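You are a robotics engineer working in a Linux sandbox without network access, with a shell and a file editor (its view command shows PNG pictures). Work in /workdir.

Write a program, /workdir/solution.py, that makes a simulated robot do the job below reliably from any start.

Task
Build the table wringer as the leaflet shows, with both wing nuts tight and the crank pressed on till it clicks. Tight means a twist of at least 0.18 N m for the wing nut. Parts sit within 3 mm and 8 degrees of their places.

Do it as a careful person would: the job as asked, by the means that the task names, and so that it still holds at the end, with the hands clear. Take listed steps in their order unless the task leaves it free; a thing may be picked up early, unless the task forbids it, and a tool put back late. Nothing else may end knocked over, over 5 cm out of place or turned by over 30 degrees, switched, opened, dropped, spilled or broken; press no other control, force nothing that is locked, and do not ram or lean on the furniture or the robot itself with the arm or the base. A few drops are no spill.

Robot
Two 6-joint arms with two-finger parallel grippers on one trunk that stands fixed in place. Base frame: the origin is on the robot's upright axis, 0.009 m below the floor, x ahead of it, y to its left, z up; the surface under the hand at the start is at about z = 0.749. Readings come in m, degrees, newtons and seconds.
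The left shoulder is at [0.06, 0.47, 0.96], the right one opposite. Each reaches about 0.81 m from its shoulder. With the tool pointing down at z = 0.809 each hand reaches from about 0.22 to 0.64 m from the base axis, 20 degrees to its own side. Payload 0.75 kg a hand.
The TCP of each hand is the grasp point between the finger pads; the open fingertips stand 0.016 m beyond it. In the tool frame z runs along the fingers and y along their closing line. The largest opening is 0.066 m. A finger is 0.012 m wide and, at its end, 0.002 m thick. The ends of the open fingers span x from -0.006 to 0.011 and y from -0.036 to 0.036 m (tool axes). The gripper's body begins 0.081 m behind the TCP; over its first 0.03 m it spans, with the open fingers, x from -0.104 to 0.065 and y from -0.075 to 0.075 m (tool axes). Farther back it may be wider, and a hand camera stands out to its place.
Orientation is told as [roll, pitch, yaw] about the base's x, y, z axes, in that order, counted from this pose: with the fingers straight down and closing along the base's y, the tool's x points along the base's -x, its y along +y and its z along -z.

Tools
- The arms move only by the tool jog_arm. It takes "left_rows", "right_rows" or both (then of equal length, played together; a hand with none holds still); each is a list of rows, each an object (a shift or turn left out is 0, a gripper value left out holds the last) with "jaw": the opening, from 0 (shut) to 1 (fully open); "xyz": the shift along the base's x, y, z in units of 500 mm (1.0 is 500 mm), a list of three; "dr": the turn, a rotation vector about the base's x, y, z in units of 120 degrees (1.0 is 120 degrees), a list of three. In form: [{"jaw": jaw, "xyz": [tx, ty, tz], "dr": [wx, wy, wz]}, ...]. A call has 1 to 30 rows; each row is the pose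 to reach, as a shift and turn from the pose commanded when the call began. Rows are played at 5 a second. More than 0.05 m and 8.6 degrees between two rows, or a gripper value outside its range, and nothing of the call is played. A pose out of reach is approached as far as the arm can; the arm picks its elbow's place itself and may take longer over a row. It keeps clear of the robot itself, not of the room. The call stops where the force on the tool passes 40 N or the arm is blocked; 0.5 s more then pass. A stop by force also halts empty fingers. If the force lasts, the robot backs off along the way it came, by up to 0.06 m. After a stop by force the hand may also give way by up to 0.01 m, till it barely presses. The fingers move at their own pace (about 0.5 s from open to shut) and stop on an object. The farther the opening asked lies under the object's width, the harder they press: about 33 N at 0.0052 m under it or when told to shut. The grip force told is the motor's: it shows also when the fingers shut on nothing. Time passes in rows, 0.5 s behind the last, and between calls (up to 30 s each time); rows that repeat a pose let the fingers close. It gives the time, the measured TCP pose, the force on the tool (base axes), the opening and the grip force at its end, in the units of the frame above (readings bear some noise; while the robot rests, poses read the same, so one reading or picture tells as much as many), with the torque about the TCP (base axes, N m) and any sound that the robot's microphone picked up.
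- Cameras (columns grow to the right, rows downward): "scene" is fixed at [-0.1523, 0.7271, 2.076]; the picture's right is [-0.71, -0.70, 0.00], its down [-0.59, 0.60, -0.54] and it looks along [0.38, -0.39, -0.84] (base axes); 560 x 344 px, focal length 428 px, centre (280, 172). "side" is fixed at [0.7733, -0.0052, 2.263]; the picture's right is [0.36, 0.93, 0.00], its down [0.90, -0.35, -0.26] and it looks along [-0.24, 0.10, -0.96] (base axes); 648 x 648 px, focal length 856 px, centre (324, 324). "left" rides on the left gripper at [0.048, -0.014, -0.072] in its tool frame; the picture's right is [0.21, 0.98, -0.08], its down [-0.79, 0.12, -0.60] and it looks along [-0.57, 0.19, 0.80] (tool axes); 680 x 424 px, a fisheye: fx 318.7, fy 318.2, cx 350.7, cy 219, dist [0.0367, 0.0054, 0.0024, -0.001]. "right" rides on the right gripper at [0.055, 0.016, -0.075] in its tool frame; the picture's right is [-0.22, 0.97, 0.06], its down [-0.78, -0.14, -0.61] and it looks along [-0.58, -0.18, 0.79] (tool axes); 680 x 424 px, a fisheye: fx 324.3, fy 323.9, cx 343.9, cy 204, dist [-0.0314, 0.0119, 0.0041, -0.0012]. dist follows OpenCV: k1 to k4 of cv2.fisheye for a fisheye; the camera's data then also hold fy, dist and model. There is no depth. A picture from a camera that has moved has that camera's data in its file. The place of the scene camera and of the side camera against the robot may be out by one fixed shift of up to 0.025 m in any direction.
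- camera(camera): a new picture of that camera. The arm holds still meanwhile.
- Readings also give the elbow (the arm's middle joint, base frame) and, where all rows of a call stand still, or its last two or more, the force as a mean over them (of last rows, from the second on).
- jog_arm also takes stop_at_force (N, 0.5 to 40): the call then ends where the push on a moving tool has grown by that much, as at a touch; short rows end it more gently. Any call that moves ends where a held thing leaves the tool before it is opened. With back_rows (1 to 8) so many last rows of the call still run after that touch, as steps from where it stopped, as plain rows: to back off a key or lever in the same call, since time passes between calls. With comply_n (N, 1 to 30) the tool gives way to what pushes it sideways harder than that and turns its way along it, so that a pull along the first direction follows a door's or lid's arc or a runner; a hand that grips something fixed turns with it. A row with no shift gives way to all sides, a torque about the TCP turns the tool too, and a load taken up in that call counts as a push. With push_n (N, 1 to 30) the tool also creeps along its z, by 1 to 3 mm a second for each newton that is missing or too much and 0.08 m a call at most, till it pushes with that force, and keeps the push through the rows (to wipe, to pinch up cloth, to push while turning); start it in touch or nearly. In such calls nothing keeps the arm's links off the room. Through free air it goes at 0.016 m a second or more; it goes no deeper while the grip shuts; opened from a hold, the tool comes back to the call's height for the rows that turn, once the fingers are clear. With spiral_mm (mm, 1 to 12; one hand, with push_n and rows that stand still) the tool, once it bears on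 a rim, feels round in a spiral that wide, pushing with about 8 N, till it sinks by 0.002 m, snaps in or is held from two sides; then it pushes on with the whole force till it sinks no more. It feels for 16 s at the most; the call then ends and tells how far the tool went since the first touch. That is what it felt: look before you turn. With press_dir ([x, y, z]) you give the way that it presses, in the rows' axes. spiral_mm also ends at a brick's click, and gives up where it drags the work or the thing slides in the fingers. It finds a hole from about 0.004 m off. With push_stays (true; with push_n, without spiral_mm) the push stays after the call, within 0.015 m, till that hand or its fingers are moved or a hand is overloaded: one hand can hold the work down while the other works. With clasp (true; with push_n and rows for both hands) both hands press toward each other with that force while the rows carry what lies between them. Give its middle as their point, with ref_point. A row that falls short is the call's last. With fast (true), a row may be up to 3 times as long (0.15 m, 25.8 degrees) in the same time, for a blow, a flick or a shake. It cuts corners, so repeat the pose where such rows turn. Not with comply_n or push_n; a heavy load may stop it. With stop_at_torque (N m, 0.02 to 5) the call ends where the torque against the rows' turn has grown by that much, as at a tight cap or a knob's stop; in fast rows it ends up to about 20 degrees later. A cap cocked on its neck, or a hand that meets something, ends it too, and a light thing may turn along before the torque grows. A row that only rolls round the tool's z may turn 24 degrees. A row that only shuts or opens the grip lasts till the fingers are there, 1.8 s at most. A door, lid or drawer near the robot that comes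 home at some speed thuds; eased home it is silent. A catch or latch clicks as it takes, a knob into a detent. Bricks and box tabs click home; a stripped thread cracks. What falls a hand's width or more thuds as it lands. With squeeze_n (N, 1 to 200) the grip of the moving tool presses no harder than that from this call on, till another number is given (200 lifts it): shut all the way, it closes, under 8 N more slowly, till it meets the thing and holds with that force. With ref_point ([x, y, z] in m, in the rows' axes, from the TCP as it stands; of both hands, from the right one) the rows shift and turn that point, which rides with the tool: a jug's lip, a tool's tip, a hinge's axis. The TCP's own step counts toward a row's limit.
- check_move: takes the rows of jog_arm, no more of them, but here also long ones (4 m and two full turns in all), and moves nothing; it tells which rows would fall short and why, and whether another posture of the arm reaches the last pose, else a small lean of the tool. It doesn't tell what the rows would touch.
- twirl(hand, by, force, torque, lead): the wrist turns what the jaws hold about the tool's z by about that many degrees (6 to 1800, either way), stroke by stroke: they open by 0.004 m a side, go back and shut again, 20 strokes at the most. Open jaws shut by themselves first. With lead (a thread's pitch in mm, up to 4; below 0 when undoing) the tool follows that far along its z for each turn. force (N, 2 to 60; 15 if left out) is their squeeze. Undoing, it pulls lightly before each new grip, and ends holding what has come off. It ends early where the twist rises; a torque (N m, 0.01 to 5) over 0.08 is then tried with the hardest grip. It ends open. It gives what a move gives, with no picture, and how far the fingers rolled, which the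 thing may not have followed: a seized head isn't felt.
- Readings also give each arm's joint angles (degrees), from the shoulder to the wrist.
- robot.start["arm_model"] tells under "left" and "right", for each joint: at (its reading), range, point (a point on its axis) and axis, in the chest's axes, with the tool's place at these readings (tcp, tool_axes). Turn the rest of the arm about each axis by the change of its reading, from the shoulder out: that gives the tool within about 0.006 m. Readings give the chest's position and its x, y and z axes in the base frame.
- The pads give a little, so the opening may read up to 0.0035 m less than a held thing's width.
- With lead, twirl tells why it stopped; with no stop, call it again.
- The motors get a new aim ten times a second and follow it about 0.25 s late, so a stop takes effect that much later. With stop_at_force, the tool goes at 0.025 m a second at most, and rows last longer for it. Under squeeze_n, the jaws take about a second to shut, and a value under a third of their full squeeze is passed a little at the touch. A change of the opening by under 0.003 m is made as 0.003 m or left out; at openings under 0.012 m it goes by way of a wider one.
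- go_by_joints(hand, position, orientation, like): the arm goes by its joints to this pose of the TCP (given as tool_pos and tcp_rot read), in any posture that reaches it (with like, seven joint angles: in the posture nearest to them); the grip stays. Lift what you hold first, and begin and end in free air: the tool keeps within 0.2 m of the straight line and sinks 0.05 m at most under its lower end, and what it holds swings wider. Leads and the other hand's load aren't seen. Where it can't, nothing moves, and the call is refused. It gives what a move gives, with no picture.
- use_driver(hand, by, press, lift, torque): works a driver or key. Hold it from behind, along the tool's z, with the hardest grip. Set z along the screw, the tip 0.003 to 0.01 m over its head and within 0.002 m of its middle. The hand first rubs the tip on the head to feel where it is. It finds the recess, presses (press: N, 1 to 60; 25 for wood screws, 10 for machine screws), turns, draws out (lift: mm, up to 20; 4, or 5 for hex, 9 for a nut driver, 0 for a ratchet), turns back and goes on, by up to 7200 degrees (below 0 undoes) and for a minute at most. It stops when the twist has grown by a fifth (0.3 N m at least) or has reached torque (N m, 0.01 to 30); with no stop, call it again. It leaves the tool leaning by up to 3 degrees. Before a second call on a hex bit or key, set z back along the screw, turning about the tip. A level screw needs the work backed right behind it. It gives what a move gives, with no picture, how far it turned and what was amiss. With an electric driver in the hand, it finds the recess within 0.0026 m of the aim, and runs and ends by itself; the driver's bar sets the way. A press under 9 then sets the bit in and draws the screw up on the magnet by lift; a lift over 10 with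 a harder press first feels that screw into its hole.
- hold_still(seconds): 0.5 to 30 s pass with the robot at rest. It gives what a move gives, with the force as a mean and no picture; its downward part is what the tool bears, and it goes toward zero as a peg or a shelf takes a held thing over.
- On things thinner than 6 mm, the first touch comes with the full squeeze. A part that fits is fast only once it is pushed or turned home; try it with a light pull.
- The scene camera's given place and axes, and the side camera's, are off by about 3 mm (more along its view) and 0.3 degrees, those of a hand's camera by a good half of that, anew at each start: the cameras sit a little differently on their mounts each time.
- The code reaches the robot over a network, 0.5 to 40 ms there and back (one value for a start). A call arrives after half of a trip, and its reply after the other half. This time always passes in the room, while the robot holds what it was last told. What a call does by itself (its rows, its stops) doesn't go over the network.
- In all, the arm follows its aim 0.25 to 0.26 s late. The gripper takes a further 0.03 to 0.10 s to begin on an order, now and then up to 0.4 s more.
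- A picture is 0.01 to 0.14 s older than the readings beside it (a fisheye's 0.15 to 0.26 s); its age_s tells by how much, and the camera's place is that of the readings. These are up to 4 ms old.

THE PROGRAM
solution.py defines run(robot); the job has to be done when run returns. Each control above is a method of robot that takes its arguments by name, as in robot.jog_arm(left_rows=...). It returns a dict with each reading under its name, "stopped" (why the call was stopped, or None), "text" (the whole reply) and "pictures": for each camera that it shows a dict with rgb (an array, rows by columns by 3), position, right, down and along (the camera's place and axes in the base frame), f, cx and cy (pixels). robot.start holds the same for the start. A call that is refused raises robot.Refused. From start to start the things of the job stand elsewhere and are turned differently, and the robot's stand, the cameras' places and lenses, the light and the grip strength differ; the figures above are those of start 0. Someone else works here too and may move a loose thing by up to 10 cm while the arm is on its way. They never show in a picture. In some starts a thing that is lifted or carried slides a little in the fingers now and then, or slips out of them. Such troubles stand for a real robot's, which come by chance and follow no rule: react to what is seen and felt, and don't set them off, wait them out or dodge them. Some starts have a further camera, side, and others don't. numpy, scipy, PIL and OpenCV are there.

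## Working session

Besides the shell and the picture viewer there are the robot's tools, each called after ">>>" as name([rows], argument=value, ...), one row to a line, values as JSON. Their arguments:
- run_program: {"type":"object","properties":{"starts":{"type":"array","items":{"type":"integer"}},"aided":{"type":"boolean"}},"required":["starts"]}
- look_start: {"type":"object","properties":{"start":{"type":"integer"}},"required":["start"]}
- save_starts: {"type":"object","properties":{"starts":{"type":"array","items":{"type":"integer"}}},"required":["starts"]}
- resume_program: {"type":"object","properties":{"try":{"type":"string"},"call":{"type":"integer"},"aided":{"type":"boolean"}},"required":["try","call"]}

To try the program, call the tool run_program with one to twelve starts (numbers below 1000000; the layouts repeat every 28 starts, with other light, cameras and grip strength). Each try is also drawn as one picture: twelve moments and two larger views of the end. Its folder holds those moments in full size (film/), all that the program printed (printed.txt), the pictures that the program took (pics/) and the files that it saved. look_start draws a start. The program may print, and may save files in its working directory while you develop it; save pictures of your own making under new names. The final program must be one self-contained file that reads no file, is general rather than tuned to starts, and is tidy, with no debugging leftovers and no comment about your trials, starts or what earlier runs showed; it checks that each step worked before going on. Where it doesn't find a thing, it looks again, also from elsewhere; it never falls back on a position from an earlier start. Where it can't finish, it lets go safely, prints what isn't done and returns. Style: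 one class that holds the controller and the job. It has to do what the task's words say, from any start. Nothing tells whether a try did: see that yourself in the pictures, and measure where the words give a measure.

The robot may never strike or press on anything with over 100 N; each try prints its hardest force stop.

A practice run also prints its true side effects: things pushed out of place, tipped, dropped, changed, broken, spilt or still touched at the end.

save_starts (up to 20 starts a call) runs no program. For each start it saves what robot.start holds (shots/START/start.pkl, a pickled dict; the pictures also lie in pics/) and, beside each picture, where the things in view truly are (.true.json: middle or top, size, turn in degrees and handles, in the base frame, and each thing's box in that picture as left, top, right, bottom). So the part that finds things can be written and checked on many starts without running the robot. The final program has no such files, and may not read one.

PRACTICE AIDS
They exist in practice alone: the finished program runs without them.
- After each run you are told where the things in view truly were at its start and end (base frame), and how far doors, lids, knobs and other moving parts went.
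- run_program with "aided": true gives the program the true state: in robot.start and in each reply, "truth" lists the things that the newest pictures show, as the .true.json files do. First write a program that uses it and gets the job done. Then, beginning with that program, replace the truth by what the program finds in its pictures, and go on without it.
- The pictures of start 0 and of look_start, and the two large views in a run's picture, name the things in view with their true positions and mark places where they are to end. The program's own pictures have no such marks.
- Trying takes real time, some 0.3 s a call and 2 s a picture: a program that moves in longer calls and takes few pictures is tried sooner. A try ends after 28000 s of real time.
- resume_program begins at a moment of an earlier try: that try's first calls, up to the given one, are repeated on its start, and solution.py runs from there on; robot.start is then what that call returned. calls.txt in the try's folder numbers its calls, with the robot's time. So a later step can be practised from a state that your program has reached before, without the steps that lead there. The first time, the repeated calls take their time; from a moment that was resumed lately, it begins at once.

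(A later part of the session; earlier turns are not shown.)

```bash
cd /workdir && cat src/d_arm.py src/e_see.py
```

```text
# ---------------------------------------------------------------- the arms

HANDS = ("left", "right")
SHOULDER = {"left": np.array([0.06, 0.47, 0.96]), "right": np.array([0.06, -0.47, 0.96])}
OUTWARD = {"left": 1, "right": -1}
UPPER_ARM, FOREARM, HAND, ELBOW_BEND = 0.3059, 0.3, 0.1997, 11.23
JOINT_LOW = np.array([-100.0, -95, 24, -120, 14, -168])
JOINT_HIGH = np.array([100.0, 66, 165, 120, 121, 168])
DOWN = np.diag([-1.0, 1.0, -1.0, 1.0])
OPEN = 66 * MM
PLAY = np.array([0.13, 0.65, 0.45, 0.22, 0.18, 0.12])   # degrees that friction holds a joint back


def forward(hand, joints):
    """Pose of the tool for six joint angles."""
    waist, shoulder, elbow, twist, pitch, roll = np.moveaxis(joints, -1, 0)
    return (shift(*SHOULDER[hand]) @ rz(waist) @ ry(shoulder + ELBOW_BEND) @ shift(z=UPPER_ARM)
            @ ry(elbow - ELBOW_BEND) @ shift(z=FOREARM) @ rz(twist) @ ry(pitch) @ rz(roll)
            @ shift(z=HAND))


def postures(hand, poses):
    """Joint angles that reach the poses; the elbow is straight where they are too far."""
    wrist = poses[..., :3, 3] - HAND * poses[..., :3, 2] - SHOULDER[hand]
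    bend = np.arccos(np.clip((norm(wrist) ** 2 - UPPER_ARM ** 2 - FOREARM ** 2)
                             / (2 * UPPER_ARM * FOREARM), -1, 1))
    waist = np.arctan2(wrist[..., 1], wrist[..., 0])
    lean = (np.arctan2(norm(wrist[..., :2]), wrist[..., 2])
            - np.arctan2(FOREARM * np.sin(bend), UPPER_ARM + FOREARM * np.cos(bend)))
    cw, sw, cf, sf = np.cos(waist), np.sin(waist), np.cos(lean + bend), np.sin(lean + bend)
    forearm = np.stack([cw * cf, sw * cf, -sf, -sw, cw, 0 * cw, cw * sf, sw * sf, cf], -1)
    m = forearm.reshape(*waist.shape, 3, 3) @ poses[..., :3, :3]
    joints = [waist, lean, bend, np.arctan2(m[..., 1, 2], m[..., 0, 2]),
              np.arccos(np.clip(m[..., 2, 2], -1, 1)), np.arctan2(m[..., 2, 1], -m[..., 2, 0])]
    return np.degrees(np.stack(joints, -1)) + [0, -ELBOW_BEND, ELBOW_BEND, 0, 0, 0]


def leeway(joints):
    """Degrees left to the nearest joint limit."""
    return np.minimum(joints - JOINT_LOW, JOINT_HIGH - joints).min(-1)


def paced(hand, path, pace):
    """Postures along a path of postures, about pace apart, that start and end gently."""
    poses = forward(hand, path)
    steps = np.maximum(norm(np.diff(poses[:, :3, 3], axis=0)),
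                       0.25 * norm(np.diff(poses[:, :3, :3], axis=0)).max(1))
    way = np.concatenate([[0], np.cumsum(steps + 1e-9)])
    count = int(np.ceil(way[-1] / pace + min(1.5, 2 * way[-1] / pace)))
    ramp = np.minimum(1, 0.3 + 0.4 * np.arange(count))
    marks = np.cumsum(np.minimum(ramp, ramp[::-1] ** 1.6))
    return np.column_stack([np.interp(marks / marks[-1] * way[-1], way, q) for q in path.T])


def read_tool(reply, hand):
    roll, pitch, yaw = reply[hand + "_tcp_rot"]
    return shift(*reply[hand + "_tool_pos"]) @ rz(yaw) @ ry(pitch) @ rx(roll) @ DOWN


def polar(hand, azimuth, radius, height, tilt=0.0, roll=0.0):
    """A tool pose given round the hand's shoulder; tilt leans the fingers outward."""
    return (shift(*SHOULDER[hand][:2]) @ rz(azimuth) @ shift(radius, 0, height) @ ry(-tilt)
            @ rz(roll) @ DOWN)


# An arm's bias: six joint offsets and two tilts of its base in degrees, the base's shift in mm.
BIAS_SPREAD = np.array([1.5, 1.2, 1.2, 3, 2.5, 3, 0.6, 0.6, 4, 4, 3])


def stand(hand, bias):
    return (shift(*(SHOULDER[hand] + bias[8:] * MM)) @ rx(bias[6]) @ ry(bias[7])
            @ shift(*-SHOULDER[hand]))


def biased(hand, bias, joints):
    """Where the tool truly is when the joints read as given."""
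    return stand(hand, bias) @ forward(hand, joints + bias[:6])


def solve(arm, poses):
    """What the joints read when the tool truly is at the poses."""
    return postures(arm.name, inv(stand(arm.name, arm.bias)) @ poses) - arm.bias[:6]


def adjust(sightings, start):
    """Both arms' biases, the table's height and the kit's scale that best explain the sightings.

    Each sighting is the pose, in a hand's camera, of a thing that stood still at its anchor.
    """
    anchors = list({id(item.anchor): item.anchor for item in sightings}.values())

    def errors(x):
        places = {id(anchor): shift(a * MM, b * MM, x[22] * MM - anchor[2, 3]) @ anchor @ rz(c)
                  for anchor, (a, b, c) in zip(anchors, x[24:].reshape(-1, 3))}
        out = []
        for item in sightings:
            bias = x[:22].reshape(2, 11)[HANDS.index(item.hand)]
            seen = item.seen.copy()
            seen[:3, 3] *= x[23] / 100
            camera = biased(item.hand, bias, item.joints) @ item.mount
            out.append(item.weights @ gap(inv(camera) @ places[id(item.anchor)] @ inv(seen),
                                          np.eye(4)))
        return np.array(out), places[id(anchors[-1])]

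    x = np.concatenate([start, np.zeros(3 * len(anchors))])
    usual = np.concatenate([np.zeros(22), [740, 100], np.zeros(3 * len(anchors))])
    firmness = np.concatenate([BIAS_SPREAD, BIAS_SPREAD, [10, 6], [100] * 3 * len(anchors)]) ** -2.0
    for width in (1000, 30, 12, 6, 4, 4, 4):
        error = errors(x)[0]
        slopes = np.array([(errors(x + 1e-3 * e)[0] - error).ravel() / 1e-3 for e in np.eye(len(x))])
        pull = slopes * np.repeat(1 / (1 + (norm(error) / width) ** 2), 6)
        x = x - np.linalg.solve(pull @ slopes.T + np.diag(firmness),
                                pull @ error.ravel() + firmness * (x - usual))
    return x[:24], errors(x)[1], norm(errors(x)[0])


# ---------------------------------------------------------------- seeing

# A paint lies inside soft bounds on log red/green, log blue/green and log brightness, each
# counted from the table's; a bound is three factors and a constant.
TINTS = {
    "table": [(26, -23, 5.5, 4.7), (0, 16, 0.3, 6.2), (-17, -7, 1.2, 6.2)],
    "green": [(-14, 4.5, -4, -1.7), (-25, -14.5, -1, -5.3)],
    "steel": [(-35, 16, -8.5, -4.4), (23, 11.5, -0.3, 5.9), (-11.5, 1, 3.4, 7.9)],
    "wood": [(-16, -7.5, -1.3, 4.2), (17, -15, -1.8, -2.9)],
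    "brass": [(7.5, -20, 1.4, -5.3), (-14, -6.5, -2.6, 3.8)],
    "red": [(5, 4.5, 2, 5.6), (23, 13, -1.3, -6.4)],
    "cream": [(-61, 0, -7, -2.2), (2, -7, -7.4, 8), (22, -19, 8.8, 6.1)],
    "grey": [(-27, 5, -1.1, -3.1), (21, 18.5, 0.4, 6), (-24, 8, -18, -3.9)],
    "white": [(-33, 27, -4.3, -4.2), (41, -3, 4.7, 9.6), (-2, 0, 3.3, 7.7)],
    "black": [(0, 0, -5, -6)],
}
FIELD_OF_VIEW = 62.0


def blur(image, width):
    return cv2.GaussianBlur(image, (0, 0), width)


def colours(rgb, softness=1.0):
    level = np.log(blur(rgb.astype(np.float32), softness) + 8)
    return level @ np.float32([[1, 0, 0], [-1, -1, 1], [0, 1, 0]])


def table_tint(pictures):
    """The commonest warm colour in a camera's pictures, which is the table's."""
    u, v, level = np.vstack([colours(rgb, 2)[:250:3, ::3].reshape(-1, 3) for rgb in pictures]).T
    warm = (level > 4.2) & (level < 5.5) & (u - v > 0.2)
    counts, us, vs = np.histogram2d(u[warm], v[warm], 100, [(-0.3, 0.7), (-0.9, 0.1)])
    i, j = np.unravel_index(cv2.GaussianBlur(counts, (0, 0), 3).argmax(), counts.shape)
    like = warm & (np.hypot(u - us[i], v - vs[j]) < 0.1)
    return np.median([u[like], v[like], level[like]], axis=1)


def paint_odds(rgb, tint):
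    """For each pixel and paint, from 0 to 255, how much it looks like that paint."""
    colour = colours(rgb) - np.float32(tint)
    like = (norm(colour[::4, ::4, :2]) < 0.08) & (np.abs(colour[::4, ::4, 2]) < 0.8)
    if like.mean() > 0.03:
        colour[..., 2] -= np.median(colour[::4, ::4, 2][like])
    odds = np.zeros((*rgb.shape[:2], len(PAINTS)), np.uint8)
    for name, bounds in TINTS.items():
        inside = [0.5 + 0.5 * np.tanh((colour @ b[:3] + b[3]) / 2) for b in np.float32(bounds)]
        odds[..., PAINTS.index(name)] = 255 * np.prod(inside, 0)
    return odds


def clear_field(lens, size, mount, opening):
    """One where a hand's camera looks past the fingers, else zero."""
    beams = rays(lens, np.dstack(np.meshgrid(np.arange(1, size[1], 3), np.arange(1, size[0], 3))))
    fingers = shape(finger_solids(opening / MM, True), 1.0, 100)
    free = np.isinf(cast_all([(fingers, inv(mount))], beams.reshape(-1, 3))[0])
    free = free.reshape(beams.shape[:2]) & (beams[..., 2] > np.cos(np.radians(FIELD_OF_VIEW)))
    clear = cv2.resize(free.astype(np.float32), size[::-1])
    return cv2.erode(clear, np.ones((7, 7)), borderValue=0)


def odds_at(view, pixels, paints):
    height, width = view.clear.shape
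    x, y = np.clip(pixels[..., 0] + 0.5, 0, width - 1), np.clip(pixels[..., 1] + 0.5, 0, height - 1)
    return view.odds[y.astype(int), x.astype(int), paints] / np.float32(255)


def support(view, edge, pixels, span):
    """How well, 0 to 1, the picture shows an outline's points at the given pixels."""
    if span not in view.blurred:
        image = blur(view.rgb.astype(np.float32), 0.6 * span)
        view.blurred[span] = np.log(image + 20)
    across, along = span * edge.normals, span * edge.normals @ [[0, 1], [-1, 0]]
    step, drift = (norm(sample(view.blurred[span], pixels + d) - sample(view.blurred[span], pixels - d))
                   for d in (across, along))
    score = np.maximum(step - drift, 0) / (step + 0.12)
    for side, paint, other in ((-1, *edge.paints), (1, *edge.paints[::-1])):
        odds = odds_at(view, pixels + side * (span + 1.5) * edge.normals,
                       np.where(paint > 0, paint, other))
        doubt = DOUBT[np.where(paint > 0, paint, other)]
        score = score * np.where(paint > 0, doubt + (1 - doubt) * odds,
                                 1 - (0.85 - 0.7 * doubt) * odds)
    return score * sample(view.clear, pixels)


DOUBT = np.array([{"wood": 0.6, "brass": 0.4, "steel": 0.3, "cream": 0.3, "white": 0.3,
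                   "black": 0.3}.get(name, 0.1) for name in PAINTS])


def nearest_edges(view, edge, reach):
    """For each outline point, the likeliest edge within reach pixels across it, and its weight."""
    offsets = np.arange(-reach - 1, reach + 1.01, 0.5)
    pixels = edge.pixels + offsets[:, None, None] * edge.normals
    light = sample(view.light, pixels)
    slope = norm(light[2:] - light[:-2])
    before, here, after = slope[:-2], slope[1:-1], slope[2:]
    weight = support(view, edge, pixels[2:-2], 1.2) * ((here >= before) & (here > after))
    offsets = offsets[2:-2, None] + 0.25 * (after - before) / np.maximum(
        2 * here - before - after, 1e-9)
    best = (weight * np.exp(-np.square(offsets / reach))).argmax(0), np.arange(len(edge.pixels))
    return edge.pixels + np.clip(offsets[best], -99, 99)[:, None] * edge.normals, weight[best]


def displaced(prior, steps, points):
    """Points of the outer frame after small motions about the prior's pivot, in its axes."""
    local = apply(inv(prior.pivot), points)
    turns = Rotation.from_rotvec(steps[:, 3:]).as_matrix()
    return apply(prior.pivot, local @ turns.transpose(0, 2, 1) + steps[:, None, :3])


def expect(form, pose, slack, axes=np.eye(4), about=None):
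    """A prior for a fit; slack holds millimetres along and degrees about the given axes."""
    pivot = axes.copy()
    pivot[:3, 3] = apply(pose, form.centre) if about is None else about
    return Record(form=form, pose=pose, pivot=pivot,
                  spread=np.array(slack, float) * np.repeat([MM, np.pi / 180], 3))


def stepped(prior, step):
    return prior.pivot @ nudge(step) @ inv(prior.pivot) @ prior.pose


def edges_in(view, form, pose, others, spacing=3.0):
    back = inv(view.pose)
    return outline(view, form, back @ pose, [(f, back @ p) for f, p in others], spacing)


def pixels_after(view, prior, edge, steps):
    points = displaced(prior, steps, apply(prior.pose, edge.points))
    return project(view.lens, apply(inv(view.pose), points))


def hunt(view, prior, others=(), count=1200):
    """Tries many poses round the prior, ever closer to the best; gives the step to that one."""
    best, dice = np.zeros(6), np.random.default_rng(0)
    for narrow, span in ((1.2, 4.0), (0.45, 2.5), (0.15, 1.2)):
        edge = edges_in(view, prior.form, stepped(prior, best), others)
        if len(edge.pixels) < 8:
            break
        some = dice.permutation(len(edge.pixels))[:120]
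        edge = Record(points=edge.points[some], normals=edge.normals[some],
                      paints=edge.paints[:, some])
        steps = best + np.vstack([np.zeros(6), dice.normal(size=(count, 6))]) * prior.spread * narrow
        score = support(view, edge, pixels_after(view, prior, edge, steps), span).mean(1)
        best = steps[(score - 0.002 * np.square(steps / prior.spread).sum(1)).argmax()]
        count = count // 2
    return best


def fit(views, prior, others=(), step=np.zeros(6), reaches=(6, 3, 2)):
    """Draws a shape's outline onto the pictures' edges; tells the pose and how well it shows."""
    probes = np.vstack([np.zeros(6), 1e-5 * np.eye(6)])
    firmness = np.diag(prior.spread ** -2.0)
    for reach in reaches:
        found = []
        for view in views:
            edge = edges_in(view, prior.form, stepped(prior, step), others)
            if len(edge.pixels) > 3:
                found.append((view, edge, *nearest_edges(view, edge, reach)))
        if not found:
            return Record(pose=prior.pose, score=0.0, count=0, firmness=firmness)
        weight, width = np.concatenate([item[3] for item in found]), max(reach / 4, 0.5)
        for _ in range(4):
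            errors = np.hstack([((pixels_after(view, prior, edge, step + probes) - target)
                                 * edge.normals).sum(2) for view, edge, target, _ in found])
            slopes, errors = (errors[1:] - errors[0]) / 1e-5, errors[0]
            pull = slopes * weight / (width ** 2 + errors ** 2) / 4
            step = step - np.linalg.solve(pull @ slopes.T + firmness,
                                          pull @ errors + firmness @ step)
    score = float((weight * np.exp(-0.5 * errors ** 2)).sum() / (len(weight) + 5))
    return Record(pose=stepped(prior, step), score=score, count=len(weight),
                  firmness=pull @ slopes.T + firmness)


def track(view, prior, others=(), count=1200):
    return fit([view], prior, others, hunt(view, prior, others, count))


def probe_of(form, lie):
    """Points inside a shape that lies on the table, their paints, and a ring of points round it."""
    dice = np.random.default_rng(0)
    points = dice.uniform(form.low, form.high, (3000, 3))
    depth = np.maximum.reduceat(points @ form.planes[:, :3].T + form.planes[:, 3], form.starts, 1)
    inside = np.flatnonzero(depth.min(1) < 0)[:60 if form.radius > 0.05 else 16]
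    corners = apply(lie, form.corners)
    hull = corners[ConvexHull(corners[:, :2]).vertices, :2]
    hull = np.vstack([hull, hull[:1]])
    way = np.concatenate([[0], np.cumsum(norm(np.diff(hull, axis=0)))])
    marks = np.linspace(0, way[-1], len(inside) * 2 // 3, endpoint=False)
    ring = np.column_stack([np.interp(marks, way, hull[:, i]) for i in range(2)])
    ring += 0.014 * unit(np.roll(ring, -1, 0) - np.roll(ring, 1, 0)) @ [[0, -1], [1, 0]]
    height = min(apply(lie, form.centre)[2], 0.025)
    return Record(inside=apply(lie, points[inside]), paints=form.paints[depth[inside].argmin(1)],
                  ring=np.insert(ring, 2, height, 1))


def likeness(views, points, paints):
    """Mean odds, over the views that show them, that points bear the given paints."""
    total = weights = 0.0
    for view in views:
        seen = apply(inv(view.pose), points)
        pixels = project(view.lens, seen)
        weight = sample(view.clear, pixels) * np.minimum(0.4 / norm(seen), 1.3) ** 3
        total, weights = total + weight * odds_at(view, pixels, paints), weights + weight
    return (total + 0.015) / (weights + 0.05)


def sweep(views, form, lie, spots, yaws, most):
    """The poses, among spots on the table and yaws, where a shape's paints show best."""
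    probe = probe_of(form, lie)
    middle = norm(probe.inside[:, :2]).argmin()
    paint = np.bincount(probe.paints).argmax()
    hint = likeness(views, spots + [0, 0, probe.inside[middle, 2]], probe.paints[middle])
    spots = spots[np.argsort(-hint)[:min(900, max(1, (hint > 0.35).sum()))]]
    scores = np.array([
        likeness(views, spots[:, None] + apply(rz(yaw), probe.inside), probe.paints).mean(1)
        - 0.7 * likeness(views, spots[:, None] + apply(rz(yaw), probe.ring), paint).mean(1)
        for yaw in yaws])
    found = []
    while len(found) < most and scores.max() > -1:
        i, j = np.unravel_index(scores.argmax(), scores.shape)
        found.append(Record(pose=shift(*spots[j]) @ rz(yaws[i]) @ lie, score=scores[i, j]))
        scores[:, norm(spots - spots[j]) < 0.025] = -1
    return found


def best_views(views, form, pose, others, count):
    """The views that show most of a shape, and from nearest."""
    points = apply(pose, form.points[::max(1, len(form.points) // 40)])

    def worth(view):
        seen = apply(inv(view.pose), points)
        front = cast_all([(f, inv(view.pose) @ p) for f, p in others], unit(seen))[0] > norm(seen)
        shown = sample(view.clear, project(view.lens, seen)) * front
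        return shown.mean() ** 2 / norm(seen).mean() ** 2

    ranked = sorted(((worth(view), i) for i, view in enumerate(views)), reverse=True)[:count]
    return [views[i] for value, i in ranked if value > 0.3 * ranked[0][0]]
```

```bash
cd /workdir && cat src/f_find.py src/f_plan.py src/g_move.py src/h_look.py dev/mk dev/lib.py dev/util.py
```

```text
def lying(kind, pose, millimetres, degrees):
    """A prior for a thing that lies about at a pose."""
    along = pose[:3, 0] if abs(pose[2, 0]) < 0.7 else pose[:3, 2]
    return expect(kind.form, pose, (millimetres, millimetres, *kind.wobble, degrees),
                  rz(heading(along)))


def find_large(views, kind, lie, spots, yaws, others):
    """Poses among the spots in which a large thing shows by both its paints and its edges."""
    finds = []
    for guess in sweep(views, kind.form, lie, spots, yaws, 2):
        near = best_views(views, kind.form, guess.pose, others, 3)
        if near:
            pose = track(near[0], lying(kind, guess.pose, 10, 2.5), others).pose
            found = fit(near, lying(kind, pose, 10, 2.5), others, reaches=(10, 6, 4))
            finds.append(Record(kind=kind, pose=found.pose, score=guess.score + found.score))
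    return finds


def unhidden(view, points, others):
    """Pixels of points, and one for each that the view shows, else zero."""
    back = inv(view.pose)
    seen = apply(back, points)
    pixels = project(view.lens, seen)
    shown = sample(view.clear, pixels) > 0.9
    bodies = [(form, back @ pose) for form, pose in others]
    shown[shown] = cast_all(bodies, unit(seen[shown]))[0] > norm(seen[shown])
    return pixels, shown.astype(np.float32)


def blobs(views, spots, others):
    """The spots of a grid at which something small stands out from the table, plainest first."""
    contrast, bare, weights = 0.0, 0.0, 0.03
    for view in views:
        pixels, shown = unhidden(view, spots + [0, 0, 0.004], others)
        nearness = np.minimum(0.4 / norm(spots - view.pose[:3, 3]), 1.3)
        weight, plan = cv2.erode(shown, np.ones((3, 3))) * nearness ** 4, sample(view.rgb, pixels)
        odd = norm(np.log((plan + 8.0) / (cv2.medianBlur(plan, 17) + 8.0)))
        contrast, weights = contrast + weight * np.minimum(odd, 0.45), weights + weight
        bare = bare + weight * odds_at(view, pixels, PAINTS.index("table"))
    score = ((blur(contrast / weights, 2.2) - blur(contrast / weights, 6))
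             * (0.15 + blur(bare, 6) / blur(weights, 6)))
    peaks = (score == cv2.dilate(score, np.ones((9, 9)))) & (score > 0.012)
    return spots[peaks][np.argsort(-score[peaks])]


def shading(form, pose, eye, beams, softness):
    """Four layers that a shape's picture is made of: its top, itself, its shadow and the ground."""
    far, higher = (cast(form, apply(inv(pose), eye + [0, 0, up]), beams.reshape(-1, 3) @ pose[:3, :3])[0]
                   .reshape(beams.shape[:2]) for up in (0, 1e-4))
    top, whole = (blur(np.float32(mask), softness) for mask in (higher > far + 0.9e-4, far < 9))
    return np.dstack([top, whole, blur(whole, 3) * (1 - whole), np.ones_like(whole)])


def resemblance(view, kinds, lies, spot, others):
    """How much of what a view shows round a spot each small kind explains, in each lie and yaw."""
    size, slide, step = 36, 5, 1.7 * MM
    eye, centre = view.pose[:3, 3], spot + [0, 0, 0.012]
    across = unit(np.cross(centre - eye, [1, 0, 0]))
    axes = np.array([across, np.cross(unit(centre - eye), across)]) * step
    cells = np.dstack(np.mgrid[:size + 2 * slide, :size + 2 * slide]) - (size - 1) / 2 - slide
    beams = unit(centre + cells @ axes - eye)
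    inner = beams[slide:-slide, slide:-slide]
    pixels, weight = unhidden(view, eye + inner * (spot[2] - eye[2]) / inner[..., 2:], others)
    weight = cv2.erode(weight, np.ones((5, 5))).ravel()
    grain = norm(centre - eye) / view.lens.fx / step
    patch = sample(colours(view.rgb, max(0.5, 0.4 / grain)), pixels).reshape(-1, 3) * np.float32([3, 3, 1])
    bare = odds_at(view, pixels, PAINTS.index("table")).ravel()
    patch -= weight @ patch / (weight.sum() + 1e-6)
    variance = weight @ np.square(patch).sum(1) + 0.003 * size ** 2
    finds = []
    for kind, lie in ((kind, lie) for kind in kinds for lie in kind.lies[:lies]):
        odds = odds_at(view, pixels, kind.form.paints[0]).ravel()
        for yaw in range(0, kind.period if abs(lie[2, 2]) > 0.99 else 360, 15):
            pose = shift(*spot) @ rz(yaw) @ lie
            layers = shading(kind.form, pose, eye, beams, np.hypot(0.6, 0.8 * grain))
            slid = sliding_window_view(layers, (size, size), (0, 1)).reshape(-1, 4, size * size)
            seen = slid * weight
            factors = np.linalg.solve(seen @ slid.transpose(0, 2, 1) + np.eye(4), seen @ patch)
            explained = (factors * (seen @ patch)).sum((1, 2)) / variance
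            if kind.name == "bearing":
                explained *= np.clip(0.4 + 1.5 * factors[:, 0, 2], 0.3, 1)
            best = explained.argmax()
            beam = centre + (slide - np.array(divmod(best, 2 * slide + 1))) @ axes - eye
            place = eye + beam * (centre[2] - eye[2]) / beam[2]
            paint = seen[best, 1] @ odds / (slid[best, 1].sum() + 1)
            finds.append(Record(kind=kind, pose=shift(*(place - centre)) @ pose, score=explained[best],
                                paint=paint, bare=(weight - seen[best, 1]) @ bare / ((weight - seen[best, 1]).sum() + 50)))
    return finds


# ---------------------------------------------------------------- room on the table

def level(pose, height):
    """The pose with the same place and heading that stands upright at a height."""
    return shift(*pose[:2, 3], height) @ rz(heading(pose[:3, 0]))


def grid(step, height):
    x, y = np.mgrid[0.17:0.9:step, -0.85:1.1:step]
    return np.dstack([x, y, np.full_like(x, height)])


def middle(thing):
    return apply(thing.pose, thing.kind.form.centre)


def berth(points, corners):
    """How far, seen from above, points lie outside the hull of some corners."""
    sides = ConvexHull(corners[:, :2]).equations
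    return (points[..., :2] @ sides[:, :2].T + sides[:, 2]).max(-1)


def corners_of(thing):
    return apply(thing.pose, thing.kind.form.corners)


KEEP_OFF = {"leaflet": 0.012, "rest": -0.03, "frame": 0.004, "brass block": 0.008, "crank": -0.005}


# ---------------------------------------------------------------- the controller and the job

class Setback(Exception):
    """A step did not work out."""


class WringerJob:
    def __init__(self, robot):
        self.robot = robot
        self.arms = {name: Record(name=name, bias=np.zeros(11), lens_shift=SAME, tint=None,
                                  sag=np.zeros(6), load=None, in_step=False) for name in HANDS}
        self.table, self.scale = 0.74, 1.0
        self.sightings, self.things = [], []
        self.note(robot.start)

    # ------------------------------------------------------------ moving

    def note(self, reply):
        self.reply = reply
        for arm in self.arms.values():
            arm.joints = postures(arm.name, read_tool(reply, arm.name))
            arm.tool = biased(arm.name, arm.bias, arm.joints)
            arm.width = reply[arm.name + "_width"]
        return reply

    def learn_sag(self, arm, travel):
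        """Learns how far the joints rest from their command, friction aside."""
        lag = arm.joints - postures(arm.name, arm.command)
        shown = np.where(np.abs(travel) > 0.13, lag + np.sign(travel) * PLAY,
                         np.clip(arm.sag, lag - PLAY, lag + PLAY))
        arm.sag = arm.sag + (0.85 if norm(travel) > 10 else 0.6) * (shown - arm.sag)
        arm.aim = arm.joints

    def reset_command(self, arm, joints):
        """Goes to a posture by an absolute order, after which the commanded pose is known."""
        pose = forward(arm.name, joints)
        turn = Rotation.from_matrix((pose @ DOWN)[:3, :3]).as_euler("xyz", degrees=True)
        side = -OUTWARD[arm.name]
        like = np.insert(joints * [side, 1, 1, side, 1, side], 2, 0)
        self.note(self.robot.go_by_joints(hand=arm.name, position=pose[:3, 3].tolist(),
                                          orientation=turn.tolist(), like=like.tolist()))
        arm.command, arm.aim, arm.sag, arm.in_step = pose, arm.joints, arm.joints - joints, True

    def follow(self, arm, path, opening=None, free=True, **options):
        """Plays postures as rows, leading each joint by its sag and friction.

        free tells that the move ends without touching anything. Gives why it stopped, if it did.
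        """
        orders, mark, before = [], arm.aim, arm.joints
        lead = np.clip(postures(arm.name, arm.command) + arm.sag - arm.aim, -PLAY, PLAY) * 0.7
        for joints in path:
            going = np.abs(joints - mark) > 0.05
            before = np.where(going & ((joints - mark) * lead < 0), mark, before)
            lead = np.where(going, np.sign(joints - mark) * PLAY, lead)
            mark = np.where(going, joints, mark)
            orders.append(forward(arm.name, joints - arm.sag + lead))
        jaw = {} if opening is None else {"jaw": float(np.clip(opening / OPEN, 0, 1))}
        for first in range(0, len(orders), 30):
            poses = [arm.command, *orders[first:first + 30]]
            strides = norm(np.reshape([gap(b, a) for a, b in zip(poses, poses[1:])], (-1, 2, 3)))
            fast = {"fast": True} if (strides > (0.049, 0.148)).any() else {}
            rows = [{"xyz": (step[:3] / 0.5).tolist(), "dr": (np.degrees(step[3:]) / 120).tolist(),
                     **jaw} for step in (gap(pose, arm.command) for pose in poses[1:])]
            self.note(self.robot.jog_arm(**{arm.name + "_rows": rows}, **fast, **options))
            arm.command, arm.aim = poses[-1], path[-1]
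            if self.reply["stopped"]:
                self.lose_step(arm)
                return self.reply["stopped"]
        if free:
            self.learn_sag(arm, arm.joints - before)
        return None

    def lose_step(self, arm):
        """After a stop the robot commands the pose that it has reached."""
        arm.command, arm.aim, arm.in_step = forward(arm.name, arm.joints - arm.sag), arm.joints, False

    def line(self, arm, pose, pace=0.03, **options):
        """Moves the tool straight to a pose."""
        start = biased(arm.name, arm.bias, arm.aim)
        step = gap(pose, start)
        path = solve(arm, np.array([moved(start, t * step) for t in np.linspace(0, 1, 25)]))
        if leeway(path).min() < min(-4, leeway(path[0])):
            raise Setback("it is out of reach")
        return self.follow(arm, paced(arm.name, path, pace), **options)

    def settle(self, arm, pose, within=1.0, tries=3):
        """Corrects the tool until it is within some millimetres of a pose, sideways above all."""
        for _ in range(tries):
            error = gap(pose, arm.tool)
            if norm(error[3:]) < np.radians(0.7 * within):
                error[3:] = 0
            if norm(error * [1, 1, 0.35, 0.03, 0.03, 0.03]) < within * MM:
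                return
            goal = solve(arm, moved(arm.tool, error))
            self.follow(arm, [(arm.aim + goal) / 2, goal])

    # ------------------------------------------------------------ looking

    def view_of(self, arm, reply):
        picture = reply["pictures"][arm.name]
        lens, camera = camera_of(picture)
        tool, rgb = read_tool(reply, arm.name), picture["rgb"]
        joints, mount = postures(arm.name, tool), arm.lens_shift @ inv(tool) @ camera
        return Record(hand=arm.name, lens=lens, joints=joints, mount=mount, rgb=rgb,
                      pose=biased(arm.name, arm.bias, joints) @ mount, blurred={},
                      light=cv2.GaussianBlur((rgb / np.float32(255)) ** 2.2, (0, 0), 0.7),
                      odds=paint_odds(rgb, arm.tint),
                      clear=clear_field(lens, rgb.shape[:2], mount, reply[arm.name + "_width"]))

    def tune_camera(self, arm, replies):
        """Learns a camera's colour cast, and its true place from the open fingers in its view."""
        arm.tint = table_tint([reply["pictures"][arm.name]["rgb"] for reply in replies])
        views = [self.view_of(arm, reply) for reply in replies[:4]]
        for view in views:
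            view.pose, view.clear = view.mount, np.ones_like(view.clear)
        fingers = shape(finger_solids(replies[0][arm.name + "_width"] / MM), 1.0)
        prior = expect(fingers, np.eye(4), (2, 2, 2, 0.1, 0.1, 0.1))
        arm.lens_shift = shift(*-fit(views, prior, (), hunt(views[0], prior)).pose[:3, 3])

    def sight(self, view, pose, anchor, reaches=(6, 3, 2)):
        prior = expect(self.frame.form, pose, (25, 25, 25, 4, 4, 4), view.pose, view.pose[:3, 3])
        found = fit([view], prior, reaches=reaches)
        if found.score > 0.33 and found.count > 120:
            seen = inv(view.pose) @ found.pose
            seen[:3, 3] /= self.scale
            play = np.diag(np.repeat([MM, np.radians(0.2)], 3) ** 2)
            weights = np.linalg.inv(np.linalg.cholesky(np.linalg.inv(found.firmness) + play))
            return [Record(hand=view.hand, joints=view.joints, mount=view.mount, seen=seen,
                           weights=weights, anchor=anchor, pose=found.pose,
                           worth=found.score ** 3 * found.count)]
        return []

    def recalibrate(self, views=()):
        start = [*self.arms["left"].bias, *self.arms["right"].bias, self.table / MM, self.scale * 100]
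        x, self.frame.pose, self.misfit = adjust(self.sightings, start)
        self.arms["left"].bias, self.arms["right"].bias = x[:22].reshape(2, 11)
        self.table, self.scale = x[22] * MM, x[23] / 100
        for view in views:
            view.pose = biased(view.hand, self.arms[view.hand].bias, view.joints) @ view.mount

    def find_frame(self, views):
        self.frame = Record(form=shape(frame_solids(), 1.0, 4))
        spots = grid(0.015, self.table).reshape(-1, 3)
        rough = []
        for view in views:
            guess = sweep([view], self.frame.form, np.eye(4), spots, range(0, 180, 10), 1)[0]
            if guess.score > 0.4:
                rough += self.sight(view, guess.pose, None, (25, 15, 10, 6, 3, 2))
        anchor = level(max(rough, key=lambda item: item.worth).pose, self.table)
        for item in rough:
            item.anchor = anchor
            if item.pose[:3, 0] @ anchor[:3, 0] < 0:
                item.seen, item.pose = item.seen @ rz(180), item.pose @ rz(180)
        self.sightings = [item for item in rough if norm(gap(item.pose, anchor) * [3, 3, 3, 1, 1, 1]) < 0.35]
        for _ in range(2):
            self.recalibrate(views)
            self.frame.form = shape(frame_solids(), self.scale, 4)
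            self.sightings = []
            for view in views:
                prior = expect(self.frame.form, self.frame.pose, (4, 4, 4, 1.2, 1.2, 0.8), view.pose, view.pose[:3, 3])
                self.sightings += self.sight(view, stepped(prior, hunt(view, prior)), self.frame.pose)
        self.recalibrate(views)

    def bodies(self, *without):
        return [(thing.kind.form, thing.pose) for thing in self.things
                if thing.pose is not None and not any(thing is other for other in without)]

    def named(self, name):
        return [thing for thing in self.things if thing.kind.name == name]

    def near_kit(self, spots):
        """Tells which spots are close enough to the frame's first place for a part to lie there."""
        x, y, _ = np.moveaxis(spots - self.site, -1, 0)
        return (np.abs(x) < 0.45) & (np.abs(y) < 0.72)

    def search_large(self, views, kind, lies=1):
        """The likeliest find of a large thing in the views."""
        spots = grid(np.clip(kind.form.radius / 12, 0.005, 0.015), self.table)
        spots, yaws, sizes = spots[self.near_kit(spots)], np.arange(0, kind.period, 5), [kind]
        for thing in self.things:
            shared = {thing.kind.name, kind.name} <= {"rest", "grey roller", "cream roller"}
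            if thing.pose is not None and not shared:
                spots = spots[berth(spots, corners_of(thing)) > 0]
        if kind.name == "rest":
            rollers = [middle(thing) for thing in self.things if "roller" in thing.kind.name]
            spots, yaws = spots[norm(spots - np.mean(rollers, 0)) < 0.07], np.arange(60, 121, 2)
        if kind.name == "leaflet":
            spots, yaws = spots[spots[:, 0] > 0.6], np.arange(-110, -69, 5)
            sizes = [make_kinds(scale)["leaflet"] for scale in (0.92, 0.98, 1.04)]
        finds = [found for size in sizes for lie in size.lies[:lies]
                 for found in find_large(views, size, lie, spots, yaws, self.bodies())]
        return max(finds, key=lambda found: found.score, default=None)

    def search_small(self, views, kinds, lies=1, most=14):
        """Finds of small things in the views, the likeliest first."""
        others, finds = self.bodies(), []
        spots = blobs(views, grid(0.005, self.table), others)
        for thing in self.things:
            if thing.pose is not None and thing.kind.name in ("frame", "leaflet", "pan", "crank"):
                spots = spots[berth(spots, corners_of(thing)) > 0.004]
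        for spot in spots[self.near_kit(spots)][:most]:
            near = best_views(views, kinds[0].form, shift(*spot), others, 2)
            tries = list(zip(*(resemblance(view, kinds, lies, spot, others) for view in near)))
            for same in tries:
                same[0].score, same[0].paint, same[0].bare = np.mean([(item.score, item.paint, item.bare) for item in same], 0)
            finds.append([max((same[0] for same in tries if same[0].kind is kind), key=lambda item: item.score) for kind in kinds if tries])
        return finds
#!/bin/bash
# dev/mk tail.py : builds solution.py from src plus dev tails
cd /workdir; cat src/*.py "$@" > solution.py; python -m py_compile solution.py && python -m pyflakes solution.py 2>/dev/null | head
import sys,time,glob
from util import *
SRC=''.join(open(f).read() for f in sorted(glob.glob('/workdir/src/*.py'))); open('/tmp/all.py','w').write(SRC); exec(compile(SRC,'/tmp/all.py','exec'))
np.set_printoptions(suppress=True,precision=2,linewidth=200)
def tr(L,name):
    out=[]
    for r in L:
        for t in r['truth']:
            if name in t['name'] and not any(norm(np.subtract(t['centre'],u['centre']))<.004 for u in out): out.append(t)
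    return out
def tpose(o): return shift(*o['centre'][:2],o['foot_top_z'][0])@rz(o['yaw'])
def draw(v,items,z=2,crop=None,gam=.7,others=()):
    im=zoom((255*(v.rgb[...,::-1]/255.)**gam).astype(np.uint8),z); c=(340*z,212*z)
    for n,(form,T) in enumerate(items):
        o=edges_in(v,form,T,list(others)+[it for m,it in enumerate(items) if m!=n],1.5)
        for p in o.pixels: cv2.circle(im,tuple(np.round((p+.5)*z-.5).astype(int).tolist()),1 if z>=2 else 0,[(255,0,255),(255,255,0),(0,0,255)][n%3],-1)
        if n==0: c=project(v.lens,apply(inv(v.pose)@T,form.centre))*z
    return cv2.getRectSubPix(im,crop,(float(c[0]),float(c[1]))) if crop else im
def label(im,t): cv2.putText(im,t,(3,14),0,.45,(0,0,0),3); cv2.putText(im,t,(3,14),0,.45,(255,255,255),1); return im
import json,pickle,glob,numpy as np,cv2
def things(s):
    out=[]
    for f in glob.glob(f'/workdir/shots/{s}/pics/*.true.json'):
        for o in json.load(open(f))['things']:
            if not any(o['name']==p['name'] and o.get('centre')==p.get('centre') for p in out): out.append(o)
    return out
def start(s): return pickle.load(open(f'/workdir/shots/{s}/start.pkl','rb'))
def tile(ims,n):
    h=max(i.shape[0] for i in ims); w=max(i.shape[1] for i in ims)
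    r=(len(ims)+n-1)//n
    o=np.zeros((h*r,w*n,3),np.uint8)
    for k,i in enumerate(ims):
        if i.ndim==2: i=np.dstack([i]*3)
        o[k//n*h:k//n*h+i.shape[0],k%n*w:k%n*w+i.shape[1]]=i
    return o
def log(run):
    d=glob.glob(f'/workdir/runs/{run:03d}_*')[0]
    return pickle.load(open(d+'/log.pkl','rb'))
def pics(run,tag=None):
    return [list(r['pictures'].values())[0] for r in log(run)[1:] if tag is None or r['tag']==tag]
def bgr(p): return np.ascontiguousarray(p['rgb'][...,::-1])
def zoom(i,f): return cv2.resize(i,None,fx=f,fy=f,interpolation=cv2.INTER_CUBIC)
def logd(d): return pickle.load(open(glob.glob(f'/workdir/runs/{d}')[0]+'/log.pkl','rb'))
def plot(ys,w=900,h=200,lim=None,marks=()):
    im=np.full((h,w,3),255,np.uint8); lo,hi=lim or (min(np.min(y) for y in ys),max(np.max(y) for y in ys)); n=len(ys[0])
    P=lambda i,v:(int(5+i*(w-10)/(n-1)),int(h-5-(v-lo)/(hi-lo+1e-12)*(h-10)))
    for m in marks: cv2.line(im,P(0,m),P(n-1,m),(220,220,220),1)
    for y,c in zip(ys,[(0,0,0),(0,0,255),(255,0,0),(0,160,0),(200,0,200)]):
        for i in range(n):
            cv2.circle(im,P(i,y[i]),2,c,-1)
            if i: cv2.line(im,P(i-1,y[i-1]),P(i,y[i]),c,1)
    cv2.putText(im,'%.2f..%.2f'%(lo,hi),(5,12),0,.4,(0,0,0),1); im[-1]=0; return im
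def lastrun(s=''): return sorted(glob.glob('/workdir/runs/*start%s'%(s if s!='' else '*')))[-1]
```

```bash
cd /workdir && cat dev/x1.py dev/t5.py dev/t12.py dev/t13.py dev/t14.py dev/par dev/plan_view.py; ls runs; ls runs/010_start57 runs/010_start57/*/ | head -60
```

```text
import sys,time,pickle
def run(robot):
    sys.stdout=open('out.txt','w'); np.set_printoptions(suppress=True,linewidth=200,precision=2)
    J=WringerJob(robot); a=J.arms['left']; H='left'; P=np.array([.13,.65,.45,.22,.18,.12])
    def raw(Ts):
        rows=[{"xyz":(s[:3]/.5).tolist(),"dr":(np.degrees(s[3:])/120).tolist()} for s in (gap(T,a.command) for T in Ts)]
        q=a.joints; J.note(robot.jog_arm(left_rows=rows)); a.command=Ts[-1]; return a.joints-q
    def learn(dq,g=1.):
        lag=a.joints-postures(H,a.command); new=np.where(abs(dq)>.13,lag+np.sign(dq)*P,np.clip(a.sag,lag-P,lag+P)); a.sag=a.sag+g*(new-a.sag)
    def v1(T): raw([shift(*(T-a.tool)[:3,3])@a.command])
    def v2(T,g=1.):
        o=a.command.copy()
        for _ in range(60):
            c=postures(H,o)+a.sag; o[:3,3]+=.7*(T-forward(H,np.clip(a.joints,c-P,c+P)))[:3,3]
        learn(raw([(o+a.command)/2,o]),g)
    def v2h(T): v2(T,.6)
    def v3(T,g=1.,kick=1.5):
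        T=shift(*(T-a.tool)[:3,3])@a.tool; q=postures(H,T); e=q-a.joints
        c=np.where(abs(e)>.05,q-a.sag+np.sign(e)*P,postures(H,a.command)*.5+.5*(q-a.sag)); o=forward(H,c)
        learn(raw([moved(a.command,gap(o,a.command)/2),o@rz(kick),o]),g)
    def v3h(T): v3(T,.6)
    def v3n(T): v3(T,.6,0)
    for name,f in (('v1',v1),('v2',v2),('v2h',v2h),('v3h',v3h),('v3n',v3n)):
        rng=np.random.default_rng(0); E=[]
        for i in range(8):
            T=polar(H,rng.uniform(-30,10),rng.uniform(.42,.52),1.0,0,90); play=a.play; sag=a.sag; J.reset_command(a,postures(H,shift(z=.03)@T)); a.sag=sag
            learn(raw([shift(z=z)@T for z in (.02,.012,.007,.005)])); row=[]
            for k in range(7):
                if k==4: T=shift(z=-.006)@T
                if k==5: T=shift(*rng.normal(size=2)*.0015)@T
                f(T); e=(a.tool-T)[:3,3]*1e3; row.append(e@rz(a.joints[0])[:3,:3])
            E.append(row)
        print(name,' '.join(str(r.round(1)) for r in np.sqrt(np.mean(np.square(E),0))),flush=True)
import lib
from lib import *
def boot():
    _p=paint_odds
    def po(rgb,tint):
        o=_p(rgb,tint); c=colours(rgb)-tint; o[...,2]=255*np.clip((-c[...,0]-.17)/.1,0,1)*np.clip((-c[...,0]-c[...,1])/.1,0,1); return o
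    lib.paint_odds=po
DIRS=[d for d in sorted(glob.glob('/workdir/runs/010_*')+glob.glob('/workdir/runs/008_*')) if not d.endswith('56')]
def load(d,cal=True):
    L=pickle.load(open(d+'/log.pkl','rb')); J=WringerJob(Record(start=L[0])); V=[]
    if cal:
        A,J.table,J.scale,P=pickle.load(open(d+'/cal.pkl','rb')); J.frame=Record(form=shape(frame_solids(),J.scale,4),pose=P)
        for h in HANDS: J.arms[h].bias,J.arms[h].lens_shift,J.arms[h].tint=A[h]
    for h,arm in J.arms.items():
        R=[r for r in L[1:] if h in r['pictures']]
        if not cal: J.tune_camera(arm,[r for r in R if r['tag']=='survey'])
        for r in R: v=J.view_of(arm,r); v.tag=r['tag']; v.at=r.get('at'); V.append(v)
    return L,J,V
if __name__=='__main__':
    if len(sys.argv)>2: boot()
    for d in DIRS[int(sys.argv[1])::2]:
        t0=time.time(); L,J,V=load(d,False); J.find_frame([v for v in V if v.tag=='survey']); o=tr(L,'frame')[0]; F=tpose(o)
        if J.frame.pose[:3,0]@F[:3,0]<0: J.frame.pose=J.frame.pose@rz(180)
        print(d[-8:],'%.0fs'%(time.time()-t0),'dk %.3f'%(J.scale-o['size'][0]/.31),np.round(gap(J.frame.pose,F)[[0,1,2,5]]*[1e3,1e3,1e3,57.3],1),' '.join('%s%.0f'%(s.hand[0],m) for s,m in zip(J.sightings,J.misfit)),np.round(J.arms['right'].bias,1),flush=True)
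        pickle.dump(({h:(a.bias,a.lens_shift,a.tint) for h,a in J.arms.items()},J.table,J.scale,J.frame.pose),open(d+'/cal.pkl','wb'))
from t5 import *
NAMES={'leaflet':'leaflet','bar':'top bar','pan':'drip','grey roller':'grey top','cream roller':'cream','rest':'rest','crank':'crank','buffer':'buffer','brass block':'brass','wing nut':'nut','bearing':'bearing'}
if __name__=='__main__':
  for d in [d for d in DIRS if '010' in d][int(sys.argv[1])::2]:
    L,J,V=load(d); V=[v for v in V if v.tag=='survey']; J.kinds=make_kinds(J.scale); G=J.frame.pose@inv(tpose(tr(L,'frame')[0])); J.things=[Record(kind=J.kinds['frame'],pose=J.frame.pose)]; J.site=J.frame.pose[:3,3]
    s=d[-2:]; t0=time.time()
    def err(c): return min([(norm((middle(c)-apply(G,o['centre']))[:2]),o) for o in tr(L,NAMES[c.kind.name]) if 'caddy' not in o['name']],key=lambda a:a[0])
    for n in ('bar','grey roller','leaflet','pan','cream roller','rest','crank'):
        c=J.search_large(V,J.kinds[n]); J.things.append(c); e,o=err(c); s+='|%s %.0f:%s'%(n[:4],c.score*100,'%.0f'%(e*1e3) if e<.1 else middle(c)[:2])
    s+=' %.0fs\n  '%(time.time()-t0); K=[k for k in J.kinds.values() if k.small]; R=[]
    for C in J.search_small(V,K):
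        if not C: continue
        t=[i for i,c in enumerate(C) if err(c)[0]<.012]; R.append((t,[(c.score,c.paint,c.f) for c in C]))
        s+=' | '+' '.join('%s%.0f/%.0f'%(('RBWN' if i in t else 'rbwn')[i],c.score*100,c.paint*100) for i,c in enumerate(C) if i in t or c.score*(.3+c.paint)==max(c.score*(.3+c.paint) for c in C))
    print(s,'%.0fs'%(time.time()-t0),flush=True)
from t12 import *
import os
def mapped(d):
    L,J,V=load(d); J.kinds=make_kinds(J.scale); J.things=[Record(kind=J.kinds['frame'],pose=J.frame.pose)]; J.site=J.frame.pose[:3,3]; S=[v for v in V if v.tag=='survey']
    if os.path.exists(d+'/big.pkl'): J.things=pickle.load(open(d+'/big.pkl','rb'))
    else:
        for n in ('bar','grey roller','leaflet','pan','cream roller','rest','crank'): J.things.append(J.search_large(S,J.kinds[n]))
        pickle.dump(J.things,open(d+'/big.pkl','wb'))
    return L,J,V,S
if __name__=='__main__':
  ims=[]
  for d in [d for d in DIRS if d[-2:] in('57','60','65')]:
    L,J,_,V=mapped(d); B=blobs(V,grid(.005,J.table),J.bodies()); B=B[J.near_kit(B)]; k=J.kinds['bearing']
    for b in B[:14]:
        v=best_views(V,k.form,shift(*b),J.bodies(),1)[0]; c=max(resemblance(v,[k],1,b,J.bodies()),key=lambda c:c.score)
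        ims.append(label(draw(v,[(k.form,c.pose)],1.9,(110,110)),'%.2f,%.2f'%(b[0],b[1])))
  cv2.imwrite('a.png',tile(ims,14))
from t13 import *
for d in [d for d in DIRS if '010' in d][int(sys.argv[1])::2]:
    L,J,_,V=mapped(d); G=J.frame.pose@inv(tpose(tr(L,'frame')[0])); s=d[-2:]; K=[k for k in J.kinds.values() if k.small]; t0=time.time()
    def err(c): return min([(norm((middle(c)-apply(G,o['centre']))[:2]),o) for o in tr(L,NAMES[c.kind.name]) if 'caddy' not in o['name']],key=lambda a:a[0])
    A=J.search_small(V,K,1,60)
    for n,C in enumerate(A):
        t=[i for i,c in enumerate(C) if err(c)[0]<.012]
        for i,c in enumerate(C):
            if i in t and (i>1 or n>11) or not t and c.score*c.paint>.11: s+=' %d%s%.0f/%.0f/%.0f'%(n,('RBWN' if t else 'rbwn')[i],c.score*100,c.paint*100,c.bare*100)+('' if t else min(J.things,key=lambda o:berth(middle(c),corners_of(o))).kind.name[:2]+'%.0f'%(1e3*min(berth(middle(c),corners_of(o)) for o in J.things)))
    print(s,len(A),flush=True)
#!/bin/bash
export OMP_NUM_THREADS=1 OPENBLAS_NUM_THREADS=1; cd /workdir/dev; s=$1; shift; (python $s 0 $@ > o0.txt 2>&1 &  python $s 1 $@ > o1.txt 2>&1; wait); cat o0.txt o1.txt
from util import *
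col={'frame':(0,140,0),'pan':(255,255,255),'bearing':(40,90,160),'brass':(0,215,255),'buffer':(0,0,255),'cream':(180,230,240),'grey':(150,130,110),'top bar':(60,220,60),'nut':(255,0,255),'crank':(255,160,0),'rest':(30,60,110),'leaflet':(200,200,200)}
ims=[]
S=260
def px(x,y): return (int((1.0-y)*S),int((0.98-x)*S))
for s in range(28):
    T=things(s)
    if s<12 and not any('leaflet' in o['name'] for o in T): T=T+[o for o in things(s+28) if 'leaflet' in o['name']]
    im=np.full((int(0.95*S),int(1.65*S),3),50,np.uint8); im[0]=255; im[:,0]=255
    far=[]
    for sy in (.47,-.47):
        for r in (.55,.68): cv2.circle(im,px(.06,sy),int(r*S),(110,110,110),1)
    for o in T:
        k=[c for c in col if c in o['name']][0]; c=np.array(o['centre'][:2]); a,b=o['size'][:2]
        d=min(np.hypot(c[0]-.06,c[1]-sy) for sy in (.47,-.47))
        if d>0.6 and k not in('leaflet',): far.append('%s %.2f'%(k,d))
        if k in('cream','grey'): continue
        if k=='crank': b=o['size'][2]
        t=np.radians(o['yaw']); u=np.array([np.cos(t),np.sin(t)]); v=np.array([-u[1],u[0]])
        P=[c+i*a/2*u+j*b/2*v for i,j in((1,1),(1,-1),(-1,-1),(-1,1))]
        cv2.fillPoly(im,[np.array([px(*p) for p in P])],col[k])
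        if k=='frame': cv2.circle(im,px(*(c+u*a*.44)),4,(0,0,255),-1)
    cv2.putText(im,str(s),(5,20),0,.7,(0,255,255),2); ims.append(im); print(s,far)
cv2.imwrite('a.png',tile(ims,4))
002_start1
004_start2
005_start2
006_start18
007_start13
008_start10
008_start12
008_start17
008_start20
008_start3
008_start8
009_start13
009_start18
009_start2
010_start56
010_start57
010_start60
010_start62
010_start65
010_start70
010_start71
010_start74
010_start75
010_start78
010_start80
010_start83
011_start17
012_start17
013_start17
014_start17
015_start17
015_start20
runs/010_start57:
big.pkl
cal.pkl
calls.txt
col.pkl
film
film.png
log.pkl
moves.pkl
obs.pkl
out.txt
pics
printed.txt
solution.py

runs/010_start57/film/:
00_0s.png
01_11s.png
02_16s.png
03_28s.png
04_40s.png
05_46s.png
06_60s.png
07_65s.png
08_77s.png
09_89s.png
10_95s.png
11_102s.png

runs/010_start57/pics/:
000_left.json
000_left.png
000_right.json
000_right.png
000_scene.json
000_scene.png
000_side.json
000_side.png
005_left.json
005_left.png
007_left.json
007_left.png
010_left.json
010_left.png
012_left.json
012_left.png
014_left.json
014_left.png
017_left.json
017_left.png
019_left.json
019_left.png
023_left.json
023_left.png
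028_left.json
028_left.png
033_left.json
033_left.png
037_left.json
037_left.png
```

View /workdir/start0/pics/000_side.png

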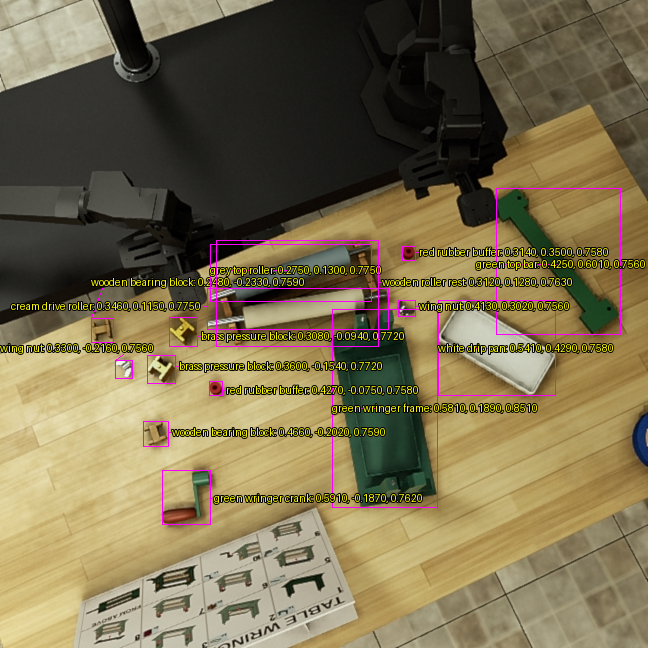

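View /workdir/start0/pics/000_scene.png

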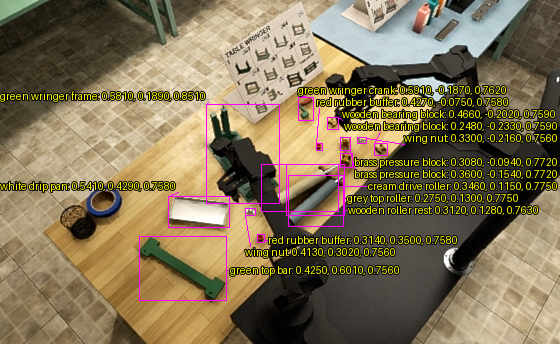

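```bash
cd /workdir/dev && python plan_view.py
```

```text
0 ['crank 0.60']
1 ['frame 0.63', 'bearing 0.62', 'brass 0.64']
2 []
3 ['frame 0.60', 'bearing 0.60', 'brass 0.68', 'buffer 0.63']
4 ['frame 0.62', 'buffer 0.60', 'nut 0.64']
5 ['bearing 0.66', 'buffer 0.61']
6 ['brass 0.72']
7 ['frame 0.61', 'brass 0.66']
8 ['frame 0.65', 'brass 0.61', 'nut 0.66']
9 ['frame 0.65', 'brass 0.60']
10 ['frame 0.70']
11 ['frame 0.64']
12 ['brass 0.70', 'buffer 0.64', 'buffer 0.60', 'top bar 0.61', 'crank 0.62']
13 ['frame 0.63', 'buffer 0.60', 'top bar 0.64', 'crank 0.64']
14 ['brass 0.60']
15 ['frame 0.69', 'brass 0.66']
16 ['frame 0.68']
17 ['brass 0.72', 'buffer 0.61', 'top bar 0.61', 'nut 0.68']
18 []
19 ['frame 0.61']
20 ['frame 0.69', 'bearing 0.66', 'top bar 0.69', 'nut 0.60']
21 ['frame 0.61', 'brass 0.63']
22 ['frame 0.61']
23 ['buffer 0.62']
24 []
25 ['frame 0.64', 'brass 0.62', 'top bar 0.66']
26 ['brass 0.62']
27 ['frame 0.62', 'pan 0.60', 'brass 0.63']
```

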